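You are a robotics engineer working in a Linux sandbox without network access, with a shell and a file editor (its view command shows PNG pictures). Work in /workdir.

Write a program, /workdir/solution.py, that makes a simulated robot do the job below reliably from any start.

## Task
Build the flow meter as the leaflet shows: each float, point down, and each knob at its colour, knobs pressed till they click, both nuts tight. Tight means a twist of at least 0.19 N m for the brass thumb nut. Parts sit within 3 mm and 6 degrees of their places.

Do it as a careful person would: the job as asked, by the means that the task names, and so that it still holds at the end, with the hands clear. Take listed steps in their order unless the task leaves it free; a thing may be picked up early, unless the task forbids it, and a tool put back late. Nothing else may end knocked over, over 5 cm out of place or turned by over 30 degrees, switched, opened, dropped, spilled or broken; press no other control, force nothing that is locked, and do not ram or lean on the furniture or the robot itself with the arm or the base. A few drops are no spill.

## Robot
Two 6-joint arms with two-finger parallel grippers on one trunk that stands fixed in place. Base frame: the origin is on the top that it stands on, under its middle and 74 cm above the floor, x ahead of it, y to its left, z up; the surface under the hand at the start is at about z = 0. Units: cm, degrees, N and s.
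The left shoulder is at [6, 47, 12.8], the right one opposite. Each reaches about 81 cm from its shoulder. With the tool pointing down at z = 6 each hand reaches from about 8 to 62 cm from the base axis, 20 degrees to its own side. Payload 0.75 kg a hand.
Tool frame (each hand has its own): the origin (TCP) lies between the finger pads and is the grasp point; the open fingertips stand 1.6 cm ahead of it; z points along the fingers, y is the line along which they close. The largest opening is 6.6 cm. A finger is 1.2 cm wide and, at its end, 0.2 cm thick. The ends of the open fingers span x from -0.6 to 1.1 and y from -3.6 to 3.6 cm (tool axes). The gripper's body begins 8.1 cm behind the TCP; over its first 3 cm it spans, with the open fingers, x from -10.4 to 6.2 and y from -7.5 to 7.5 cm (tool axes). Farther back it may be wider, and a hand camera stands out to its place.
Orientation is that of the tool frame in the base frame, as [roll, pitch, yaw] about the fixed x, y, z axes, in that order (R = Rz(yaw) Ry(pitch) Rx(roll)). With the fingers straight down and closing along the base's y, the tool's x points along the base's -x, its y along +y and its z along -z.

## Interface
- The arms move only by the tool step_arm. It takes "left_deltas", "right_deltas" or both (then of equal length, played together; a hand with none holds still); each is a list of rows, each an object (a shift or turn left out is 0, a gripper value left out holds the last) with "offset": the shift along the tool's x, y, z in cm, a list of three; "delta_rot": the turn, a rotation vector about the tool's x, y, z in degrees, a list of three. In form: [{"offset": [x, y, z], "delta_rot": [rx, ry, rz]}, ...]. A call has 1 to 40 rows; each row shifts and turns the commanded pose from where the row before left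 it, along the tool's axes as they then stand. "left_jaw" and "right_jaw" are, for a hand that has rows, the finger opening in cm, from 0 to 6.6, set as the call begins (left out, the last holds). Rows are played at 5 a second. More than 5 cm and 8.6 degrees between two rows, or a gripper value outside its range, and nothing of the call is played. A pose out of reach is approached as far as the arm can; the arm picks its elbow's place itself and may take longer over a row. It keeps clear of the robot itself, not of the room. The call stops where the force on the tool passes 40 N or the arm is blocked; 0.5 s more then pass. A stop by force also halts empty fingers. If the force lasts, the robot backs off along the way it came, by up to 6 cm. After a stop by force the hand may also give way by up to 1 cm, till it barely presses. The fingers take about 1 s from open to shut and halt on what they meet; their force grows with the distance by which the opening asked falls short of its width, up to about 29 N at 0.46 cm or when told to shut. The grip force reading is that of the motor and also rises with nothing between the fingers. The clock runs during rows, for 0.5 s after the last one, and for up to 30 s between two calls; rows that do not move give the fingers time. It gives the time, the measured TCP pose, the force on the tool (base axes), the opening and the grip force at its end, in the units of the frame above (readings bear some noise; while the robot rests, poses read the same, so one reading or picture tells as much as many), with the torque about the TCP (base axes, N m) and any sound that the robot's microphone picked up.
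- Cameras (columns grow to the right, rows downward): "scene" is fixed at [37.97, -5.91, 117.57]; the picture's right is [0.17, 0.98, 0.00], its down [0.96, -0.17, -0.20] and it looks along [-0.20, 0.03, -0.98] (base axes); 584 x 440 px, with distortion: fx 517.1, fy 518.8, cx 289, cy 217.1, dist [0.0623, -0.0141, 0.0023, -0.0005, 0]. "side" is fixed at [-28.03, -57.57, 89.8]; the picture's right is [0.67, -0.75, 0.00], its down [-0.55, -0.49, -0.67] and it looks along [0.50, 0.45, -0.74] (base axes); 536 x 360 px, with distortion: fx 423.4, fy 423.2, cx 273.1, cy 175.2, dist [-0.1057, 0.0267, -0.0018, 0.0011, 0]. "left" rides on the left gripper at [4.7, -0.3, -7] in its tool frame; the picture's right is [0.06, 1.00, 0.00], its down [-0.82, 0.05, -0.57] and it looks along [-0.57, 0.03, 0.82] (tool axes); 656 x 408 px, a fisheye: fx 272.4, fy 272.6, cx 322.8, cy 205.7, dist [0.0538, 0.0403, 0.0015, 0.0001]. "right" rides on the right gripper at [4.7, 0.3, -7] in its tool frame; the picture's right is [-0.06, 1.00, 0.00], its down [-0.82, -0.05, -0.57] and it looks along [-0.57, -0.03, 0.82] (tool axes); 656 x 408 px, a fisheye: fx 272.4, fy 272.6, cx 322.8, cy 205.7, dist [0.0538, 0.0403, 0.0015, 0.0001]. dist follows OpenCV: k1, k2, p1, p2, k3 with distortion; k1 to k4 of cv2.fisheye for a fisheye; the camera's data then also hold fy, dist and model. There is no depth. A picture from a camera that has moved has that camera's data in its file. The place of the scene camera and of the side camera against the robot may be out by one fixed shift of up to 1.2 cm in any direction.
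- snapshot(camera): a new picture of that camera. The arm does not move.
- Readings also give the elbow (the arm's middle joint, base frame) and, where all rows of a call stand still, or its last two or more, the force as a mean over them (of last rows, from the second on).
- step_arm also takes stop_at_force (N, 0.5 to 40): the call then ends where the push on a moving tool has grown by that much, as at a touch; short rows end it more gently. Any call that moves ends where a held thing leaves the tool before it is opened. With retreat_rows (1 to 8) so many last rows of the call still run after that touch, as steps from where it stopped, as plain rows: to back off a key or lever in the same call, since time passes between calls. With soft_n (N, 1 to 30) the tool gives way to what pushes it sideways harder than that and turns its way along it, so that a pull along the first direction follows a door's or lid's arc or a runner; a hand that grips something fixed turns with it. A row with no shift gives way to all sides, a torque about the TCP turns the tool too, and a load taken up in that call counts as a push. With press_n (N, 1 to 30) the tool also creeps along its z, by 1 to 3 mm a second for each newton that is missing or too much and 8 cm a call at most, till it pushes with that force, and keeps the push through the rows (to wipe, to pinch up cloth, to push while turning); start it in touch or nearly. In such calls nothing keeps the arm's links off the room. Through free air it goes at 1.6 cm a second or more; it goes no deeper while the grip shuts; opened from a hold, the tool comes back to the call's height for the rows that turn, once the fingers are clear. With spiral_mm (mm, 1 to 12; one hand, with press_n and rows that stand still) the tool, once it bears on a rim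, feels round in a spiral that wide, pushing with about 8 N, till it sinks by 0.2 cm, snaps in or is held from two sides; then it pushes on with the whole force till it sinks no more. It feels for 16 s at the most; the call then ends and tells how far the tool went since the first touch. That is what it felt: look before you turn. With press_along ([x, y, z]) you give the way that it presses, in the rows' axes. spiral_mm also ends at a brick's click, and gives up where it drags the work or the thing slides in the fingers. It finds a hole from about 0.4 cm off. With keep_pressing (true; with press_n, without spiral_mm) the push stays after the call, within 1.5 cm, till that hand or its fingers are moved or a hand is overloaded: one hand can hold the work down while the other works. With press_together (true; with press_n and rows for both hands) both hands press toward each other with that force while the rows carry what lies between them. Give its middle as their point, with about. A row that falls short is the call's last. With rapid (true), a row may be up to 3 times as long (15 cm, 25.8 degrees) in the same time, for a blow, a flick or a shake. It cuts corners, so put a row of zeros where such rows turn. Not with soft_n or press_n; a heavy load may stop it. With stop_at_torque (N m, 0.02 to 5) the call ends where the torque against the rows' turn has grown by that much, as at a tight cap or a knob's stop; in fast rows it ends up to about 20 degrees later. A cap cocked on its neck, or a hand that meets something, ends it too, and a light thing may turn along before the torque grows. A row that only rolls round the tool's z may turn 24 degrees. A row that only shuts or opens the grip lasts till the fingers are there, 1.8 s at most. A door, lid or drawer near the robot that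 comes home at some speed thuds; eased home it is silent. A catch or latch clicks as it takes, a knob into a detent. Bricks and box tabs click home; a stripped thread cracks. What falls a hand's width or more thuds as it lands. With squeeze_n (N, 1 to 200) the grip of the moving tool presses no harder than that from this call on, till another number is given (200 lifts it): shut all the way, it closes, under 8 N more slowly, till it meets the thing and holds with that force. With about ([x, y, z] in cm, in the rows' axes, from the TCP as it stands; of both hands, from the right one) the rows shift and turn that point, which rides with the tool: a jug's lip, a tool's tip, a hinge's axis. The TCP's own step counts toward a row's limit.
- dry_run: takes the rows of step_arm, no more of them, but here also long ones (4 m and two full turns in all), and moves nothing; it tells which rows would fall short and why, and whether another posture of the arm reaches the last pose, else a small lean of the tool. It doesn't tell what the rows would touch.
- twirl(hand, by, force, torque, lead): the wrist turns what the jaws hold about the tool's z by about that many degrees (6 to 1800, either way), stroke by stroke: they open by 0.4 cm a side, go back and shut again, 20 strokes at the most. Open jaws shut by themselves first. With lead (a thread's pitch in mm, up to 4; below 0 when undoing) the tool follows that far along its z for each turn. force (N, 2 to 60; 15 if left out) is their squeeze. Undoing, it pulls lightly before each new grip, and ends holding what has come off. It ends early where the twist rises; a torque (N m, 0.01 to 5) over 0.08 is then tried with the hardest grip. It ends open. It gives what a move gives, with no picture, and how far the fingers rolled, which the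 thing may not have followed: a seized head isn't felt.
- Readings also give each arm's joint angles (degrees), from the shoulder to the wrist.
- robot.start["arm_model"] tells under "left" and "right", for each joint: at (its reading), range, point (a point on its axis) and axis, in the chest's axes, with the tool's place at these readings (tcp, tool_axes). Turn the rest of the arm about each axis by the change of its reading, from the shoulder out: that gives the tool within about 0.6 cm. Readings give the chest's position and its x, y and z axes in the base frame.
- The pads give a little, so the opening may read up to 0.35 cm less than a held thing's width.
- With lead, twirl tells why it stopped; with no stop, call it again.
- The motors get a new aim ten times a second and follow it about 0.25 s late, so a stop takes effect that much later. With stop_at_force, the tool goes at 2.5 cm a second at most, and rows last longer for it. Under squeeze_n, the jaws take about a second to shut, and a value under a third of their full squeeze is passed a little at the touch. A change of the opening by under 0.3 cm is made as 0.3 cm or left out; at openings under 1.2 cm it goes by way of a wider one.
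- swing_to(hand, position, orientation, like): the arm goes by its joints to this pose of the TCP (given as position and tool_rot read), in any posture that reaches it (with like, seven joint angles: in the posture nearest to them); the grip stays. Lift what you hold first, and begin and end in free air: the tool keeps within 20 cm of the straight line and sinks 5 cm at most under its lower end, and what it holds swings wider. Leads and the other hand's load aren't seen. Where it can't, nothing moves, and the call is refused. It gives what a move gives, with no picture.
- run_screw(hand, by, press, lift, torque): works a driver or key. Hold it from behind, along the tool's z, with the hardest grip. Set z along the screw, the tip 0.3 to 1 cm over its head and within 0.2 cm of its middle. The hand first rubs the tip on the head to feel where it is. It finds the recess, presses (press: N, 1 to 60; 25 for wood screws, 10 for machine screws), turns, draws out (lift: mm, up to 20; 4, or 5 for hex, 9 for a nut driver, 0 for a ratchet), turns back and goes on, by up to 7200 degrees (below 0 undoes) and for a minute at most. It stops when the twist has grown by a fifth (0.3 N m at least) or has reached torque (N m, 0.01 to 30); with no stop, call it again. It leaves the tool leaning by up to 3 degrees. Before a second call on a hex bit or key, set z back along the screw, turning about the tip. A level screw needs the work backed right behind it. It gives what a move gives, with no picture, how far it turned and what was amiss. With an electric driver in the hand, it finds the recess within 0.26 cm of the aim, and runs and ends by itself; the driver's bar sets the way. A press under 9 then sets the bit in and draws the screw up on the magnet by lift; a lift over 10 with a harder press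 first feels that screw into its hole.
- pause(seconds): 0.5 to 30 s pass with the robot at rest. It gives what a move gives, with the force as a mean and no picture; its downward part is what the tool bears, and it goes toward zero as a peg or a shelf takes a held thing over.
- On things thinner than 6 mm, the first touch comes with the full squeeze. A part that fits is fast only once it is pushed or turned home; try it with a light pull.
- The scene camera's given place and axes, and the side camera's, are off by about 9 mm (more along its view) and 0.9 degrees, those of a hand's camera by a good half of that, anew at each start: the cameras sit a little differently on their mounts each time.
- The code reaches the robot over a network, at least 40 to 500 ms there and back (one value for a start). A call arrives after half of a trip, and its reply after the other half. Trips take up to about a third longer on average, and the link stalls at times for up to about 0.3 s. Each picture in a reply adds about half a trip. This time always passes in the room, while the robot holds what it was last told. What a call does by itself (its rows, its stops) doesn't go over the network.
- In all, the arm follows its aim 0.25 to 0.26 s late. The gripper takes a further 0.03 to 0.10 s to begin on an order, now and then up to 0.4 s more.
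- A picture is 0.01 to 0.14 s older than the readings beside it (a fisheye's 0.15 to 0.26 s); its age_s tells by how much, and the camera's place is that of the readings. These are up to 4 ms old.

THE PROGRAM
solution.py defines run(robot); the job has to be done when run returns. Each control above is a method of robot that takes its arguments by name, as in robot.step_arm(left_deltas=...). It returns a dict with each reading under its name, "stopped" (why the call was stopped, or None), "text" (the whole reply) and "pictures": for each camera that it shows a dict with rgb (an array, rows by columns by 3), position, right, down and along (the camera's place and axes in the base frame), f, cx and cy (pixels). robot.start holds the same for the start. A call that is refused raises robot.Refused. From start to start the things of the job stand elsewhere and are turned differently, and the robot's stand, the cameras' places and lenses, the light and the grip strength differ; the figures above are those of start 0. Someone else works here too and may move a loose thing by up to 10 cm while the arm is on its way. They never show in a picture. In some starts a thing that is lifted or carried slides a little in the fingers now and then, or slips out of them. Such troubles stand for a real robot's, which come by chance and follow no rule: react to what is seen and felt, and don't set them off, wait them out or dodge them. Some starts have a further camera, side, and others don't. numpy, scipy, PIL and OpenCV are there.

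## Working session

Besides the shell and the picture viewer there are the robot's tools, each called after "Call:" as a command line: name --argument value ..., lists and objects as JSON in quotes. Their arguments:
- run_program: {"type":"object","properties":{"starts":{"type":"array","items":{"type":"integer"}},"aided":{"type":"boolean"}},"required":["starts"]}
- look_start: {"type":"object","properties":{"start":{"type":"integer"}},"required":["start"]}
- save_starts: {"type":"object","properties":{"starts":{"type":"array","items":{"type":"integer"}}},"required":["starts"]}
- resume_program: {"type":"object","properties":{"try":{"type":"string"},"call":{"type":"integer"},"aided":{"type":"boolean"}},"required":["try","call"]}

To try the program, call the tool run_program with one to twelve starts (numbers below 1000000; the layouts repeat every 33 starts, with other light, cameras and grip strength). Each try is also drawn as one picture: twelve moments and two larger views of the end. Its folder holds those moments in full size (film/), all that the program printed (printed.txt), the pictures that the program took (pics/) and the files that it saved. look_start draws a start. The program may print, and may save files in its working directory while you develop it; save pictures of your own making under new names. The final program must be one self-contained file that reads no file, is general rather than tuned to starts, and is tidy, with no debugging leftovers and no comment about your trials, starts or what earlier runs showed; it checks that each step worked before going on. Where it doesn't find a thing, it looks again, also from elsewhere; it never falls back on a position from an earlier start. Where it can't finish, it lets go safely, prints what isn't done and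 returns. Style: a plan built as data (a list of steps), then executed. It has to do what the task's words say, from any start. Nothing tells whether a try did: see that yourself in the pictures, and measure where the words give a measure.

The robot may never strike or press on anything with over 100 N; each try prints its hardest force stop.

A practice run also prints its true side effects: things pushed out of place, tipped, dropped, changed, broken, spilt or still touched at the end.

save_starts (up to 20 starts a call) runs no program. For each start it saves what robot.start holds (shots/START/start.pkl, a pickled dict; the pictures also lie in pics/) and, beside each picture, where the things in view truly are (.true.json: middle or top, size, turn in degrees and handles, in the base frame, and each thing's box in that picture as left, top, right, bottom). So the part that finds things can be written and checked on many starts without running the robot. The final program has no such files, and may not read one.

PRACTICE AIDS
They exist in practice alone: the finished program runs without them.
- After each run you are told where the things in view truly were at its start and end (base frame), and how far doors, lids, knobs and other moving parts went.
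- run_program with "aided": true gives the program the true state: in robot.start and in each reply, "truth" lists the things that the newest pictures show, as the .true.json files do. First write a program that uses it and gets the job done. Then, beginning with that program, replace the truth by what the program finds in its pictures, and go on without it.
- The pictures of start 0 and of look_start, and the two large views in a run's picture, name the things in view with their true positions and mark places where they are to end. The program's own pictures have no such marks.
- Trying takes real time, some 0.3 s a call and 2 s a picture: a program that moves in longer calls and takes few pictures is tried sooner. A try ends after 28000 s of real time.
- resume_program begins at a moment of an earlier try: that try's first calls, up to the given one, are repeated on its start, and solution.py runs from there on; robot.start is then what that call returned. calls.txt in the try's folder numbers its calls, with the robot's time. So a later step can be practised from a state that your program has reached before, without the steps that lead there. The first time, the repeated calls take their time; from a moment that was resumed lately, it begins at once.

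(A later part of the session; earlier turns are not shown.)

Call:
run_program --starts '[0]' --aided true

```text
start 0: the program ran to its end; ended at 45 s after 50 calls; force stops 0; side effects: none; picture: runs/004_start0/film.png
truly, at the start (base frame, cm): flow tube middle [42.6, 31.1, 5.1], turned -87.0 degrees; red float middle [37.0, 25.4, 2.6], turned -87.0 degrees; outlet stopper middle [44.4, -9.7, 2.3], turned -124.0 degrees; flow tube middle [42.8, 25.6, 5.1], turned -87.0 degrees; yellow float middle [29.6, 16.3, 1.1], turned 28.0 degrees; outlet stopper middle [38.6, 0.1, 2.3], turned 101.0 degrees; flow tube middle [43.1, 20.1, 5.1], turned -87.0 degrees; blue float middle [28.8, 37.0, 1.1], turned -122.0 degrees; outlet stopper middle [23.2, -2.4, 2.3], turned 104.0 degrees; spacer sleeve middle [41.0, -19.9, 4.9], turned -109.0 degrees; spacer sleeve middle [35.4, -36.6, 4.9], turned -109.0 degrees; backing plate middle [41.8, -29.5, 5.3], turned -109.0 degrees; head bar middle [9.6, -15.2, 0.8], turned 134.0 degrees; red valve knob middle [10.0, 13.8, 0.9], turned 45.0 degrees; yellow valve knob middle [37.6, 42.5, 0.9], turned -62.0 degrees; blue valve knob middle [20.6, 31.7, 0.9], turned 165.0 degrees
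truly, at the end (base frame, cm): flow tube middle [42.6, 31.1, 5.1], turned -87.0 degrees; red float middle [37.0, 25.4, 2.6], turned -87.0 degrees; outlet stopper middle [44.4, -9.7, 2.3], turned -124.0 degrees; flow tube middle [42.8, 25.6, 5.1], turned -87.0 degrees; yellow float middle [29.6, 16.3, 1.1], turned 28.0 degrees; outlet stopper middle [38.6, 0.1, 2.3], turned 101.0 degrees; flow tube middle [43.1, 20.1, 5.1], turned -87.0 degrees; blue float middle [28.8, 37.0, 1.1], turned -122.0 degrees; outlet stopper middle [23.2, -2.4, 2.3], turned 104.0 degrees; spacer sleeve middle [41.0, -19.9, 4.9], turned -109.0 degrees; spacer sleeve middle [35.4, -36.6, 4.9], turned -109.0 degrees; backing plate middle [41.8, -29.5, 5.3], turned -109.0 degrees; head bar middle [9.6, -15.2, 0.8], turned 134.0 degrees; red valve knob middle [10.0, 13.8, 0.9], turned 45.0 degrees; yellow valve knob middle [37.6, 42.5, 0.9], turned -62.0 degrees; blue valve knob middle [20.6, 31.7, 0.9], turned 165.0 degrees
.6]}, {'name': 'flow tube', 'centre': [42.8, 25.6, 5.1], 'size': [2.0, 2.0, 9.0], 'yaw': -87.0, 'tilt': 0, 'foot_top_z': [0.6, 9.6]}, {'name': 'yellow float', 'centre': [29.6, 16.3, 1.1], 'size': [1.3, 1.3, 2.2], 'yaw': 28.0, 'tilt': 0, 'foot_top_z': [0.0, 2.2]}, {'name': 'outlet stopper', 'centre': [38.6, 0.1, 2.3], 'size': [2.3, 2.3, 4.6], 'yaw': 101.0, 'tilt': 0, 'foot_top_z': [0.0, 4.6]}, {'name': 'flow tube', 'centre': [43.1, 20.1, 5.1], 'size': [2.0, 2.0, 9.0], 'yaw': -87.0, 'tilt': 0, 'foot_top_z': [0.6, 9.6]}, {'name': 'blue float', 'centre': [28.8, 37.0, 1.1], 'size': [1.3, 1.3, 2.2], 'yaw': -122.0, 'tilt': 0, 'foot_top_z': [0.0, 2.2]}, {'name': 'outlet stopper', 'centre': [23.2, -2.4, 2.3], 'size': [2.3, 2.3, 4.6], 'yaw': 104.0, 'tilt': 0, 'foot_top_z': [0.0, 4.6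]}, {'name': 'spacer sleeve', 'centre': [41.0, -19.9, 4.9], 'size': [1.3, 1.3, 8.5], 'yaw': -109.0, 'tilt': 0, 'foot_top_z': [0.6, 9.1]}, {'name': 'spacer sleeve', 'centre': [35.4, -36.6, 4.9], 'size': [1.3, 1.3, 8.5], 'yaw': -109.0, 'tilt': 0, 'foot_top_z': [0.6, 9.1]}, {'name': 'backing plate', 'centre': [41.8, -29.5, 5.3], 'size': [14.0, 0.4, 9.4], 'yaw': -109.0, 'tilt': 0, 'foot_top_z': [0.6, 10.0]}, {'name': 'head bar', 'centre': [9.6, -15.2, 0.8], 'size': [19.6, 4.4, 1.6], 'yaw': 134.0, 'tilt': 0, 'foot_top_z': [0.0, 1.6]}, {'name': 'red valve knob', 'centre': [10.0, 13.8, 0.9], 'size': [2.0, 2.0, 1.8], 'yaw': 45.0, 'tilt': 0, 'foot_top_z': [0.0, 1.8]}, {'name': 'yellow valve knob', 'centre': [37.6, 42.5, 0.9], 'size': [2.0, 2.0, 1.8], 'yaw': -62.0, 'tilt': 0, 'foot_top_z': [0.0, 1.8]}, {'name': 'blue valve knob', 'centre': [20.6, 31.7, 0.9], 'size': [2.0, 2.0, 1.8], 'yaw': 165.0, 'tilt': 0, 'foot_top_z': [0.0, 1.8]}]
time_s: 44.6
left_position: [28.16, 5.54, 19.33]
left_tool_rot: [178.8, -0.7, 179.8]
left_contact_force: [1.6, -3.2, 1.5]
left_mean force: [1.41, -2.99, 0.82]
left_wrist_torque: [0.02, 0.04, 0.02]
left_grip_width: 0.0
left_gripper_force: 22.5
left_joint angles: [61.8, 23.7, 0.0, 63.5, 0.1, 94.2, 61.6]
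left_elbow: [14.29, 31.52, 37.91]
right_position: [28.81, -20.55, 29.79]
right_tool_rot: [-179.3, -0.8, -179.6]
right_contact_force: [-0.3, -0.1, -0.6]
right_mean force: [-0.2, -0.21, -0.01]
right_wrist_torque: [-0.05, -0.01, -0.04]
right_grip_width: 6.6
right_gripper_force: 0.0
right_joint angles: [49.2, 0.3, 0.0, 76.2, 0.2, 104.5, 48.8]
right_elbow: [10.0, -42.42, 42.8]
chest position: [-0.0, -0.01, 12.81]
chest axes: [[1.0, 0.0, 0.0], [0.0, 1.0, 0.0], [0.0, 0.0, 1.0]]
```

```bash
cd /workdir; ls runs/004_start0 runs/004_start0/pics runs/004_start0/film; cut -c1-400 runs/004_start0/printed.txt | head -100; head -5 runs/004_start0/calls.txt
```

```text
runs/004_start0:
calls.txt
film
film.png
pics
printed.txt
solution.py

runs/004_start0/film:
00_0s.png
01_5s.png
02_11s.png
03_11s.png
04_16s.png
05_21s.png
06_26s.png
07_31s.png
08_39s.png
09_39s.png
10_45s.png
11_45s.png

runs/004_start0/pics:
000_left.json
000_left.png
000_right.json
000_right.png
000_scene.json
000_scene.png
000_side.json
000_side.png
047_left.json
047_left.png
049_left.json
049_left.png
052_left.json
052_left.png
054_left.json
054_left.png
056_left.json
056_left.png
/workdir/runs/004_start0 ['.link', 'solution.py', 'printed.txt', 'pics'] True 2
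['Refused', 'start']
[{'name': 'flow tube', 'centre': [42.6, 31.1, 5.1], 'size': [2.0, 2.0, 9.0], 'yaw': -87.0, 'tilt': 0, 'foot_top_z': [0.6, 9.6]}, {'name': 'red float', 'centre': [37.0, 25.4, 2.6], 'size': [1.3, 1.3, 2.2], 'yaw': -87.0, 'tilt': 0, 'foot_top_z': [1.5, 3.7]}, {'name': 'outlet stopper', 'centre': [44.4, -9.7, 2.3], 'size': [2.3, 2.3, 4.6], 'yaw': -124.0, 'tilt': 0, 'foot_top_z': [0.0, 4.6]}, {'name': 
time_s: 0.8
left_position: [28.36, 5.44, 27.54]
left_tool_rot: [178.8, -0.6, 179.6]
left_contact_force: [0.2, 1.1, -0.5]
left_mean force: [-0.27, 1.45, -0.36]
left_wrist_torque: [-0.03, 0.0, 0.0]
left_grip_width: 6.6
left_gripper_force: 0.1
left_joint angles: [61.7, 29.6, 0.0, 37.7, 0.0, 114.1, 61.3]
left_elbow: [15.51, 29.42, 35.91]
right_position: [28.78, -20.58, 29.81]
right_tool_rot: [-179.3, -0.7, -179.6]
right_contact_force: [-0.5, -0.9, -0.4]
right_mean force: [-0.17, -0.23, -0.28]
right_wrist_torque: [-0.07, -0.03, -0.04]
right_grip_width: 6.6
right_gripper_force: 0.0
right_joint angles: [49.2, 0.2, 0.0, 76.3, 0.1, 104.5, 48.8]
right_elbow: [10.0, -42.42, 42.8]
left joints allow a turn about the tool's z of: [230.0, -110.0]
chest position: [-0.0, -0.01, 12.81]
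chest axes: [[1.0, 0.0, 0.0], [0.0, 1.0, 0.0], [0.0, 0.0, 1.0]]
dict_keys(['stopped', 'text', 'time_s', 'left_position', 'left_tool_rot', 'left_contact_force', 'left_mean force', 'left_wrist_torque', 'left_grip_width', 'left_gripper_force', 'left_joint angles', 'left_elbow', 'right_position', 'right_tool_rot', 'right_contact_force', 'right_mean force', 'right_wrist_torque', 'right_grip_width', 'right_gripper_force', 'right_joint angles', 'right_elbow', "left j
[28.36, 5.44, 27.54] [178.8, -0.6, 179.6] 1.7
{'stopped': None, 'text': 'every row is in reach', 'every row is in reach': '', 'truth': [{'name': 'flow tube', 'centre': [42.6, 31.1, 5.1], 'size': [2.0, 2.0, 9.0], 'yaw': -87.0, 'tilt': 0, 'foot_top_z': [0.6, 9.6]}, {'name': 'red float', 'centre': [37.0, 25.4, 2.6], 'size': [1.3, 1.3, 2.2], 'yaw': -87.0, 'tilt': 0, 'foot_top_z': [1.5, 3.7]}, {'name': 'outlet stopper', 'centre': [44.4, -9.7, 2.3]
{'stopped': None, 'text': 'left hand would fall short: row 1 (row 1: joint 5 at its end (1 is at the shoulder); short by 75.8 cm and 0.0 degrees; no clear posture reaches the last pose from here)', 'left hand would fall short': 'row 1 (row 1: joint 5 at its end (1 is at the shoulder); short by 75.8 cm and 0.0 degrees; no clear posture reaches the last pose from here)', 'truth': [{'name': 'flow tub
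[28.47, 5.31, 24.98] [178.2, -0.9, 179.6] 3.1 [5.1, -9.3, 5.3]
[28.41, 5.37, 23.06] [178.2, -0.9, 179.6] 4.1 [5.6, -8.4, 2.9]
[28.42, 5.38, 21.04] [178.2, -0.9, 179.6] 5.2 [5.2, -8.4, 2.4]
[28.31, 5.52, 18.98] [178.2, -0.9, 179.6] 6.3 [4.3, -7.7, 2.5]
[28.31, 5.52, 18.97] [178.3, -0.9, 179.6] 7.1 [1.6, -2.0, -0.2]
[28.27, 5.6, 19.05] [178.1, -1.0, 179.6] 8.0 [-1.7, 3.9, -2.6]
[28.3, 5.56, 19.16] [178.2, -0.9, 179.6] 8.8 [-3.4, 5.5, -2.8]
[28.34, 5.49, 19.43] [178.4, -0.8, 179.6] 9.7 [-3.3, 6.8, -3.7]
[28.32, 5.45, 19.45] [178.5, -0.7, 179.6] 10.7 [-2.5, 6.8, -3.2]
[28.34, 5.37, 19.52] [178.6, -0.7, 179.6] 11.6 [-4.4, 7.7, -2.9]
[28.28, 5.26, 19.58] [178.6, -0.7, 179.6] 12.4 [-3.5, 7.8, -2.9]
[28.31, 5.15, 19.6] [178.7, -0.7, 179.6] 13.3 [-4.9, 7.0, -2.8]
[28.31, 5.14, 19.61] [178.7, -0.6, 179.6] 14.3 [-2.7, 5.2, -1.9]
[28.32, 5.11, 19.6] [178.8, -0.6, 179.6] 15.2 [0.0, 0.8, 0.4]
[28.32, 5.11, 19.6] [178.8, -0.6, 179.6] 16.1 [0.5, 0.6, 0.1]
[28.32, 5.12, 19.5] [178.7, -0.6, 179.6] 16.9 [3.7, -4.9, 2.8]
[28.31, 5.17, 19.39] [178.6, -0.7, 179.6] 17.8 [4.4, -7.3, 1.9]
[28.27, 5.23, 19.26] [178.4, -0.8, 179.6] 18.6 [4.6, -7.5, 2.2]
[28.25, 5.32, 19.04] [178.2, -0.9, 179.6] 19.5 [4.7, -8.9, 2.4]
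[28.21, 5.35, 19.04] [178.3, -0.9, 179.6] 20.3 [4.1, -8.6, 2.7]
[28.19, 5.43, 19.04] [178.3, -0.9, 179.6] 21.2 [4.3, -8.3, 2.5]
[28.19, 5.44, 19.0] [178.3, -0.9, 179.6] 22.0 [4.3, -7.4, 3.1]
[28.13, 5.52, 18.96] [178.2, -0.9, 179.6] 22.9 [4.9, -8.6, 1.3]
[28.12, 5.53, 18.96] [178.2, -0.9, 179.6] 23.7 [4.6, -7.4, 2.0]
[28.08, 5.56, 19.01] [178.3, -0.9, 179.6] 24.6 [4.7, -8.6, 3.4]
[27.96, 5.52, 19.01] [178.2, -0.9, 179.6] 25.4 [3.7, -5.4, 0.9]
[27.95, 5.53, 19.07] [178.3, -0.8, 179.6] 26.3 [5.4, -8.1, 1.4]
[27.78, 5.52, 19.06] [178.2, -0.9, 179.6] 27.1 [4.3, -7.1, 1.8]
[27.75, 5.51, 19.07] [178.2, -0.9, 179.6] 28.0 [4.1, -5.7, 1.2]
[27.75, 5.51, 19.07] [178.2, -0.8, 179.6] 28.8 [1.7, -3.6, 0.5]
[27.74, 5.51, 19.08] [178.3, -0.8, 179.6] 29.7 [2.2, -3.8, -0.5]
[27.73, 5.55, 19.1] [178.2, -0.9, 179.6] 30.6 [-1.2, 1.2, -1.9]
[27.7, 5.54, 19.1] [178.1, -0.9, 179.6] 31.4 [-2.6, 2.5, -2.3]
[27.76, 5.57, 19.16] [178.1, -0.9, 179.6] 32.3 [-3.9, 3.8, -3.9]
[27.8, 5.59, 19.18] [178.1, -0.9, 179.6] 33.1 [-2.6, 3.1, -2.5]
[27.98, 5.63, 19.27] [178.3, -0.8, 179.7] 34.0 [-3.4, 4.7, -3.1]
taken dict_keys(['stopped', 'text', 'taken', 'truth', 'pictures'])
4.0 0.0
2.0 0.1
1.0 0.1
0.0 22.9
[{'name': 'flow tube', 'centre': [42.6, 31.1, 5.1], 'size': [2.0, 2.0, 9.0], 'yaw': -87.0, 'tilt': 0, 'foot_top_z': [0.6, 9.6]}, {'name': 'red float', 'centre': [37.0, 25.4, 2.6], 'size': [1.3, 1.3, 2.2], 'yaw': -87.0, 'tilt': 0, 'foot_top_z': [1.5, 3.7]}, {'name': 'outlet stopper', 'centre': [44.4, -9.7, 2.3], 'size': [2.3, 2.3, 4.6], 'yaw': -124.0, 'tilt': 0, 'foot_top_z': [0.0, 4.6]}, {'name': 
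time_s: 44.6
left_position: [28.16, 5.54, 19.33]
left_tool_rot: [178.8, -0.7, 179.8]
left_contact_force: [1.6, -3.2, 1.5]
left_mean force: [1.41, -2.99, 0.82]
left_wrist_torque: [0.02, 0.04, 0.02]
left_grip_width: 0.0
left_gripper_force: 22.5
left_joint angles: [61.8, 23.7, 0.0, 63.5, 0.1, 94.2, 61.6]
left_elbow: [14.29, 31.52, 37.91]
right_position: [28.81, -20.55, 29.79]
right_tool_rot: [-179.3, -0.8, -179.6]
right_contact_force: [-0.3, -0.1, -0.6]
right_mean force: [-0.2, -0.21, -0.01]
right_wrist_torque: [-0.05, -0.01, -0.04]
right_grip_width: 6.6
right_gripper_force: 0.0
right_joint angles: [49.2, 0.3, 0.0, 76.2, 0.2, 104.5, 48.8]
right_elbow: [10.0, -42.42, 42.8]
chest position: [-0.0, -0.01, 12.81]
chest axes: [[1.0, 0.0, 0.0], [0.0, 1.0, 0.0], [0.0, 0.0, 1.0]]
1 0.8 s step_arm
2 1.7 s step_arm
3 1.9 s dry_run
4 2.0 s dry_run
5 3.1 s step_arm
```

```bash
cd /workdir; cat > tmp/mont.py <<'E'
import cv2, sys, numpy as np
# usage: mont.py out cols scale files...
out=sys.argv[1]; cols=int(sys.argv[2]); sc=float(sys.argv[3]); fs=sys.argv[4:]
ims=[]
for f in fs:
    crop=None
    if ':' in f:
        f,c=f.split(':'); crop=list(map(int,c.split(',')))
    im=cv2.imread(f)
    if crop: im=im[crop[1]:crop[3],crop[0]:crop[2]]
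    im=cv2.resize(im,None,fx=sc,fy=sc,interpolation=cv2.INTER_CUBIC if sc>1 else cv2.INTER_AREA)
    cv2.putText(im,f.split('/')[-1][:-4],(3,14),0,0.5,(0,255,255),1)
    ims.append(im)
H=max(i.shape[0] for i in ims); W=max(i.shape[1] for i in ims)
ims=[cv2.copyMakeBorder(i,0,H-i.shape[0],0,W-i.shape[1],0) for i in ims]
while len(ims)%cols: ims.append(np.zeros_like(ims[0]))
cv2.imwrite(out,np.vstack([np.hstack(ims[i:i+cols]) for i in range(0,len(ims),cols)]))
E
P=runs/004_start0/pics; python3 tmp/mont.py tmp/a.png 2 1.4 $P/047_left.png $P/049_left.png $P/052_left.png $P/056_left.png; cat $P/047_left.json
```

```text
{"position": [23.32, 5.12, 26.25], "right": [-0.0547, 0.998, 0.0311], "down": [0.8252, 0.0277, 0.5642], "along": [0.5622, 0.0565, -0.8251], "f": 272.4, "cx": 322.8, "cy": 205.7, "fy": 272.6, "dist": [0.0538, 0.0403, 0.0015, 0.0001], "model": "fisheye", "age_s": 0.205}
```

View /workdir/tmp/a.png

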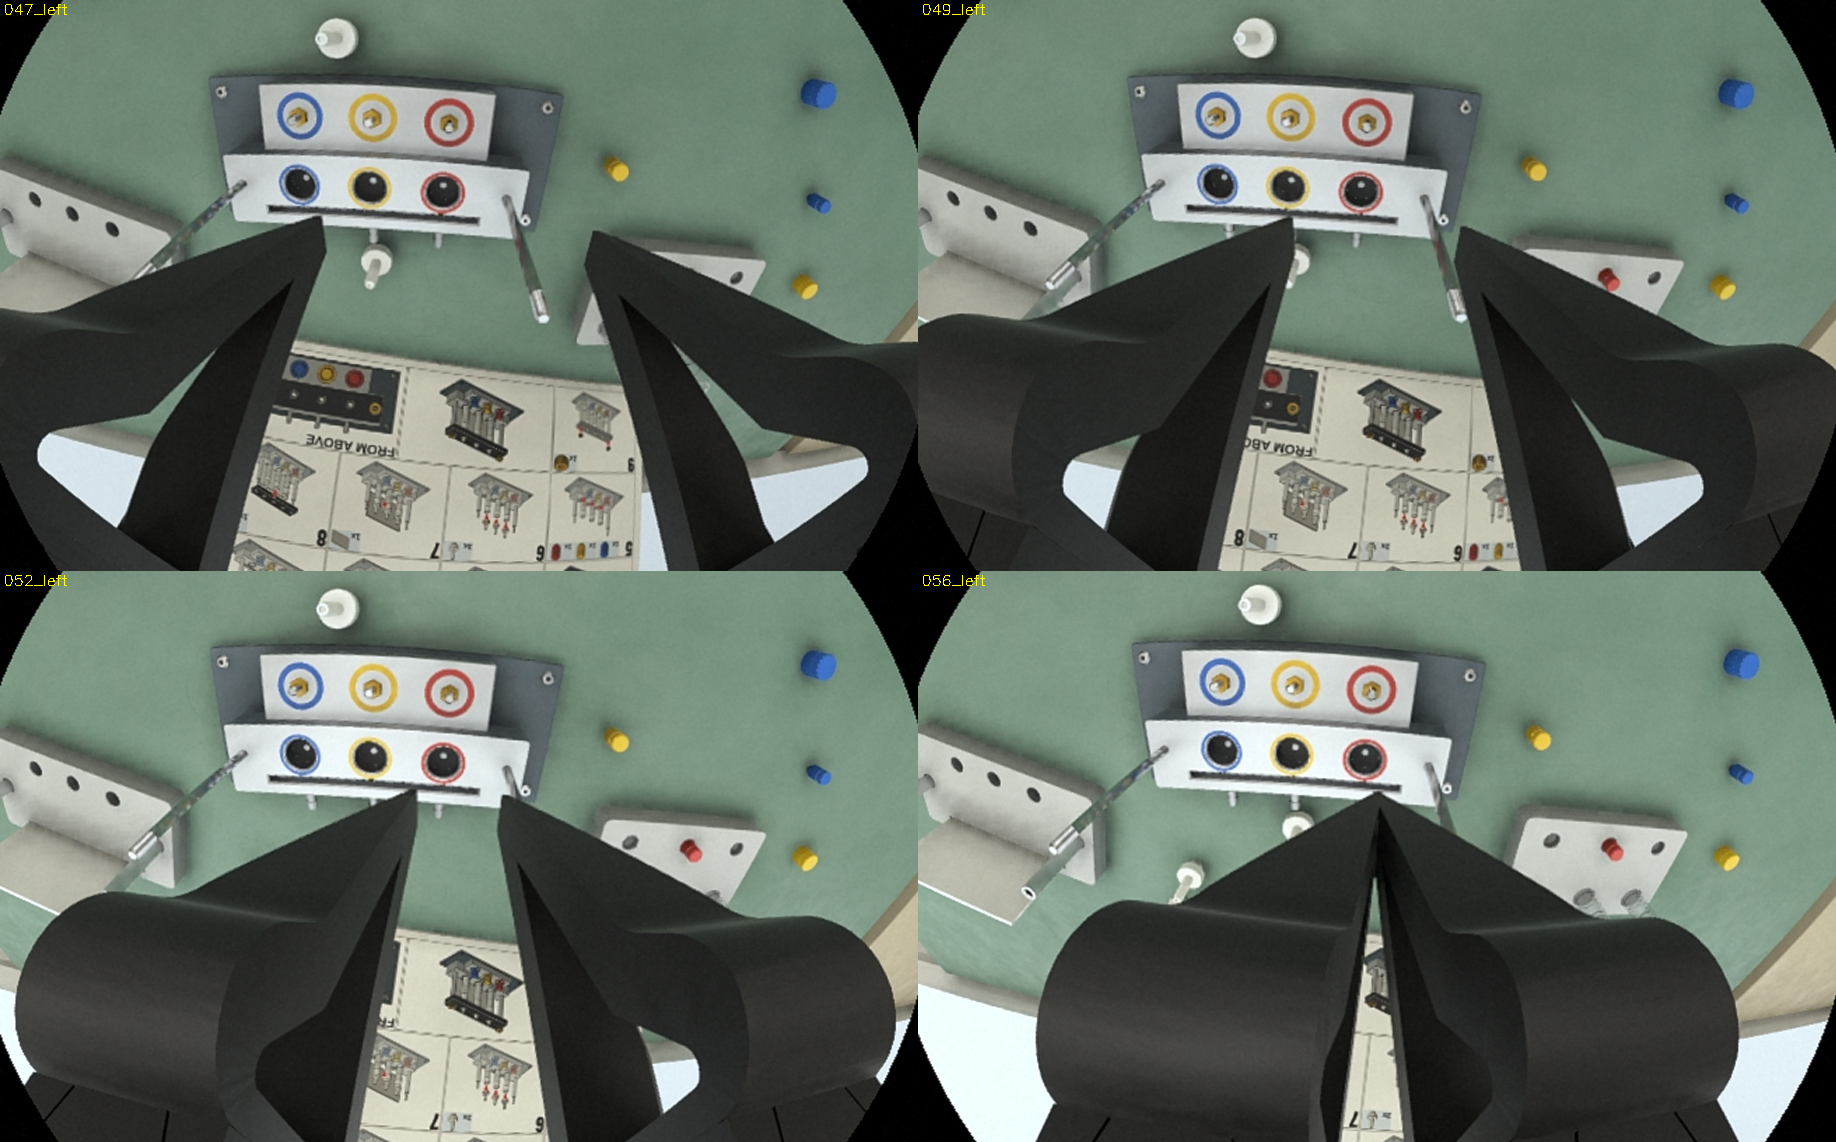

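```bash
cd /workdir; cat > lib0.py <<'E'
import numpy as np, pickle, cv2
from scipy.spatial.transform import Rotation as Rot
DOWN=np.diag([-1.,1,-1])
def rv(v): return Rot.from_rotvec(np.radians(v)).as_matrix()
def logr(R): return np.degrees(Rot.from_matrix(R).as_rotvec())
def T(p,R=np.eye(3)):
    M=np.eye(4); M[:3,:3]=R; M[:3,3]=p; return M
def inv(M): return T(-M[:3,:3].T@M[:3,3],M[:3,:3].T)
def pose(r,h): return T(r[h+'_position'],Rot.from_euler('xyz',r[h+'_tool_rot'],degrees=True).as_matrix())
def tool(p,yaw=0,pitch=0,roll=0): return T(p,rv([0,0,yaw])@DOWN@rv([0,pitch,0])@rv([roll,0,0]))
def camT(pic):
    R=np.array([pic['right'],pic['down'],pic['along']]).T
    u,s,v=np.linalg.svd(R); return T(pic['position'],u@v)
def proj(pic,P):
    P=np.asarray(P,float); x,y,z=P[...,0],P[...,1],P[...,2]; k=pic['dist']
    if pic['model']=='fisheye':
        r=np.hypot(x,y)+1e-12; t=np.arctan2(r,z); t2=t*t
        s=t*(1+t2*(k[0]+t2*(k[1]+t2*(k[2]+t2*k[3]))))/r; a,b=x*s,y*s
    else:
        x,y=x/z,y/z; r2=x*x+y*y; s=1+r2*(k[0]+r2*(k[1]+r2*k[4]))
        a=x*s+2*k[2]*x*y+k[3]*(r2+2*x*x); b=y*s+k[2]*(r2+2*y*y)+2*k[3]*x*y
    return np.stack([pic['f']*a+pic['cx'],pic['fy']*b+pic['cy']],-1)
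def rays(pic,uv):
    uv=np.asarray(uv,float); a=(uv[...,0]-pic['cx'])/pic['f']; b=(uv[...,1]-pic['cy'])/pic['fy']; k=pic['dist']
    if pic['model']=='fisheye':
        d=np.hypot(a,b)+1e-12; t=d.copy()
        for _ in range(8):
            t2=t*t; t=t-(t*(1+t2*(k[0]+t2*(k[1]+t2*(k[2]+t2*k[3]))))-d)/(1+t2*(3*k[0]+t2*(5*k[1]+t2*(7*k[2]+t2*9*k[3]))))
        return np.stack([a/d*np.sin(t),b/d*np.sin(t),np.cos(t)],-1)
    q=cv2.undistortPoints(np.stack([a,b],-1).reshape(-1,1,2),np.eye(3),np.array(k)).reshape(uv.shape)
    v=np.concatenate([q,np.ones(q.shape[:-1]+(1,))],-1); return v/np.linalg.norm(v,axis=-1,keepdims=True)
def ap(M,P): return np.asarray(P,float)@M[:3,:3].T+M[:3,3]
J6=[0,1,3,4,5,6]
class Kin:
    def __init__(s,start,h):
        m=start['arm_model'][h]; c=np.array(start['chest position'])
        s.q0=np.array(m['at'])[J6]; s.pt=np.array(m['point'])[J6]+c; s.ax=np.array(m['axis'])[J6]; s.ax/=np.linalg.norm(s.ax,axis=1)[:,None]
        s.rng=np.array(m['range'])[J6]
        u,_,v=np.linalg.svd(np.array(m['tool_axes']).T); s.T0=T(np.array(m['tcp'])+c,u@v)
    def fk(s,q,full=False):
        M=np.eye(4); P=[];A=[]
        for i in range(6):
            P.append(ap(M,s.pt[i])); A.append(M[:3,:3]@s.ax[i])
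            R=rv(s.ax[i]*(q[i]-s.q0[i])); M=M@T(s.pt[i]-R@s.pt[i],R)
        M=M@s.T0
        return (M,np.array(P),np.array(A)) if full else M
    def jac(s,q):
        M,P,A=s.fk(q,True); return M,np.vstack([np.radians(np.cross(A,M[:3,3]-P)).T,A.T])
    def ik(s,G,q):
        q=np.array(q,float)
        for _ in range(30):
            M,J=s.jac(q); e=np.r_[G[:3,3]-M[:3,3],logr(G[:3,:3]@M[:3,:3].T)]
            if np.abs(e).max()<1e-5: break
            d=np.linalg.solve(J.T@J+1e-4*np.eye(6),J.T@e); q+=d*min(1,20/np.abs(d).max())
        return q
class Rig:
    def __init__(s,robot):
        s.robot=robot; s.r=robot.start; s.cmd={h:pose(s.r,h) for h in('left','right')}; s.log=[]
    def rows(s,h,G,step=4.,ang=8.):
        C=s.cmd[h]; w=logr(C[:3,:3].T@G[:3,:3]); d=G[:3,3]-C[:3,3]
        n=int(max(1,np.ceil(np.linalg.norm(d)/step),np.ceil(np.linalg.norm(w)/ang)))
        return [{'offset':((C[:3,:3]@rv(w*i/n)).T@d/n).tolist(),'delta_rot':(w/n).tolist()} for i in range(n)]
    def go(s,h,G,step=4.,wait=2,**kw):
        rows=s.rows(h,G,step)+[{'offset':[0,0,0]}]*wait
        for i in range(0,len(rows),40):
            s.r=s.robot.step_arm(**{h+'_deltas':rows[i:i+40]},**kw)
            if s.r['stopped']: print('stopped',s.r['stopped'])
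        s.cmd[h]=G.copy()
        s.log.append(('move',h,G.copy(),{k:v for k,v in s.r.items() if k not in('truth','pictures')}))
        return s.r
    def snap(s,c):
        r=s.robot.snapshot(camera=c); p=r['pictures'][c]
        s.log.append(('pic',c,p,{k:v for k,v in s.r.items() if k not in('truth','pictures')},r.get('truth'))); return p
    def save(s): pickle.dump((s.robot.start,s.log),open('log.pkl','wb'))
E
cat > solution.py <<'E'
import sys; sys.path.insert(0,'/workdir')
from lib0 import *
def run(robot):
    g=Rig(robot)
    g.go('right',tool([25,-40,28]))
    for h,sg in (('left',1),('right',-1)):
        for p,yaw,pitch,roll in [([32,0,26],0,0,0),([32,0,20],0,0,0),([36,0,20],0,0,0),([28,0,20],0,0,0),([32,6,20],0,0,0),([32,-6,20],0,0,0),
             ([32,0,20],-45,0,0),([32,0,20],-90,0,0),([32,0,20],-135,0,0),([32,0,20],45,0,0),([32,0,20],90,0,0),([32,0,20],0,0,0),
             ([32,0,20],0,20,0),([28,0,20],0,-20,0),([32,0,21],0,0,20),([32,0,21],0,0,-20),([22,0,20],0,0,0),([20,0,10],0,0,0),([20,10,10],-30,0,0),
             ([20,20,20],-45,0,0),([30,20,22],0,0,0),([40,20,22],-60,0,0),([15,25,22],0,0,0),([25,30,22],-45,0,0)]:
            p=[p[0],p[1]*sg,p[2]]
            g.go(h,tool(p,yaw*sg,pitch,roll*sg)); g.snap(h)
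        g.go(h,tool([25,40*sg,28]))
    # views of the left gripper
    g.go('left',tool([22,8,26]))
    g.go('right',tool([22,-12,27],90,-50))
    for yaw in (0,-45,-90,-135,45,90):
        g.go('left',tool([22,8,26],yaw)); g.snap('right')
    g.go('left',tool([22,8,26],0),left_jaw=2.0,wait=5); g.snap('right')
    g.go('left',tool([22,8,26],-90),wait=5); g.snap('right')
    g.save()
E
```

```text
(no output)
```

Call:
run_program --starts '[0]'

```text
start 0: the program ran to its end; ended at 153 s after 117 calls; force stops 0; side effects: none; picture: runs/005_start0/film.png
truly, at the start (base frame, cm): flow tube middle [42.6, 31.1, 5.1], turned -87.0 degrees; red float middle [37.0, 25.4, 2.6], turned -87.0 degrees; outlet stopper middle [44.4, -9.7, 2.3], turned -124.0 degrees; flow tube middle [42.8, 25.6, 5.1], turned -87.0 degrees; yellow float middle [29.6, 16.3, 1.1], turned 28.0 degrees; outlet stopper middle [38.6, 0.1, 2.3], turned 101.0 degrees; flow tube middle [43.1, 20.1, 5.1], turned -87.0 degrees; blue float middle [28.8, 37.0, 1.1], turned -122.0 degrees; outlet stopper middle [23.2, -2.4, 2.3], turned 104.0 degrees; spacer sleeve middle [41.0, -19.9, 4.9], turned -109.0 degrees; spacer sleeve middle [35.4, -36.6, 4.9], turned -109.0 degrees; backing plate middle [41.8, -29.5, 5.3], turned -109.0 degrees; head bar middle [9.6, -15.2, 0.8], turned 134.0 degrees; red valve knob middle [10.0, 13.8, 0.9], turned 45.0 degrees; yellow valve knob middle [37.6, 42.5, 0.9], turned -62.0 degrees; blue valve knob middle [20.6, 31.7, 0.9], turned 165.0 degrees
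truly, at the end (base frame, cm): flow tube middle [42.6, 31.1, 5.1], turned -87.0 degrees; red float middle [37.0, 25.4, 2.6], turned -87.0 degrees; outlet stopper middle [44.4, -9.7, 2.3], turned -124.0 degrees; flow tube middle [42.8, 25.6, 5.1], turned -87.0 degrees; yellow float middle [29.6, 16.3, 1.1], turned 28.0 degrees; outlet stopper middle [38.6, 0.1, 2.3], turned 101.0 degrees; flow tube middle [43.1, 20.1, 5.1], turned -87.0 degrees; blue float middle [28.8, 37.0, 1.1], turned -122.0 degrees; outlet stopper middle [23.2, -2.4, 2.3], turned 104.0 degrees; spacer sleeve middle [41.0, -19.9, 4.9], turned -109.0 degrees; spacer sleeve middle [35.4, -36.6, 4.9], turned -109.0 degrees; backing plate middle [41.8, -29.5, 5.3], turned -109.0 degrees; head bar middle [9.6, -15.2, 0.8], turned 134.0 degrees; red valve knob middle [10.0, 13.8, 0.9], turned 45.0 degrees; yellow valve knob middle [37.6, 42.5, 0.9], turned -62.0 degrees; blue valve knob middle [20.6, 31.7, 0.9], turned 165.0 degrees
```

```bash
cd /workdir; cat runs/005_start0/printed.txt; F=($(ls runs/005_start0/pics/*.png | grep -v 000_)); echo ${#F[@]}; python3 tmp/mont.py tmp/a.png 4 0.7 ${F[@]:0:24};  python3 tmp/mont.py tmp/b.png 3 1 ${F[@]:48:8}
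```

```text
56
```

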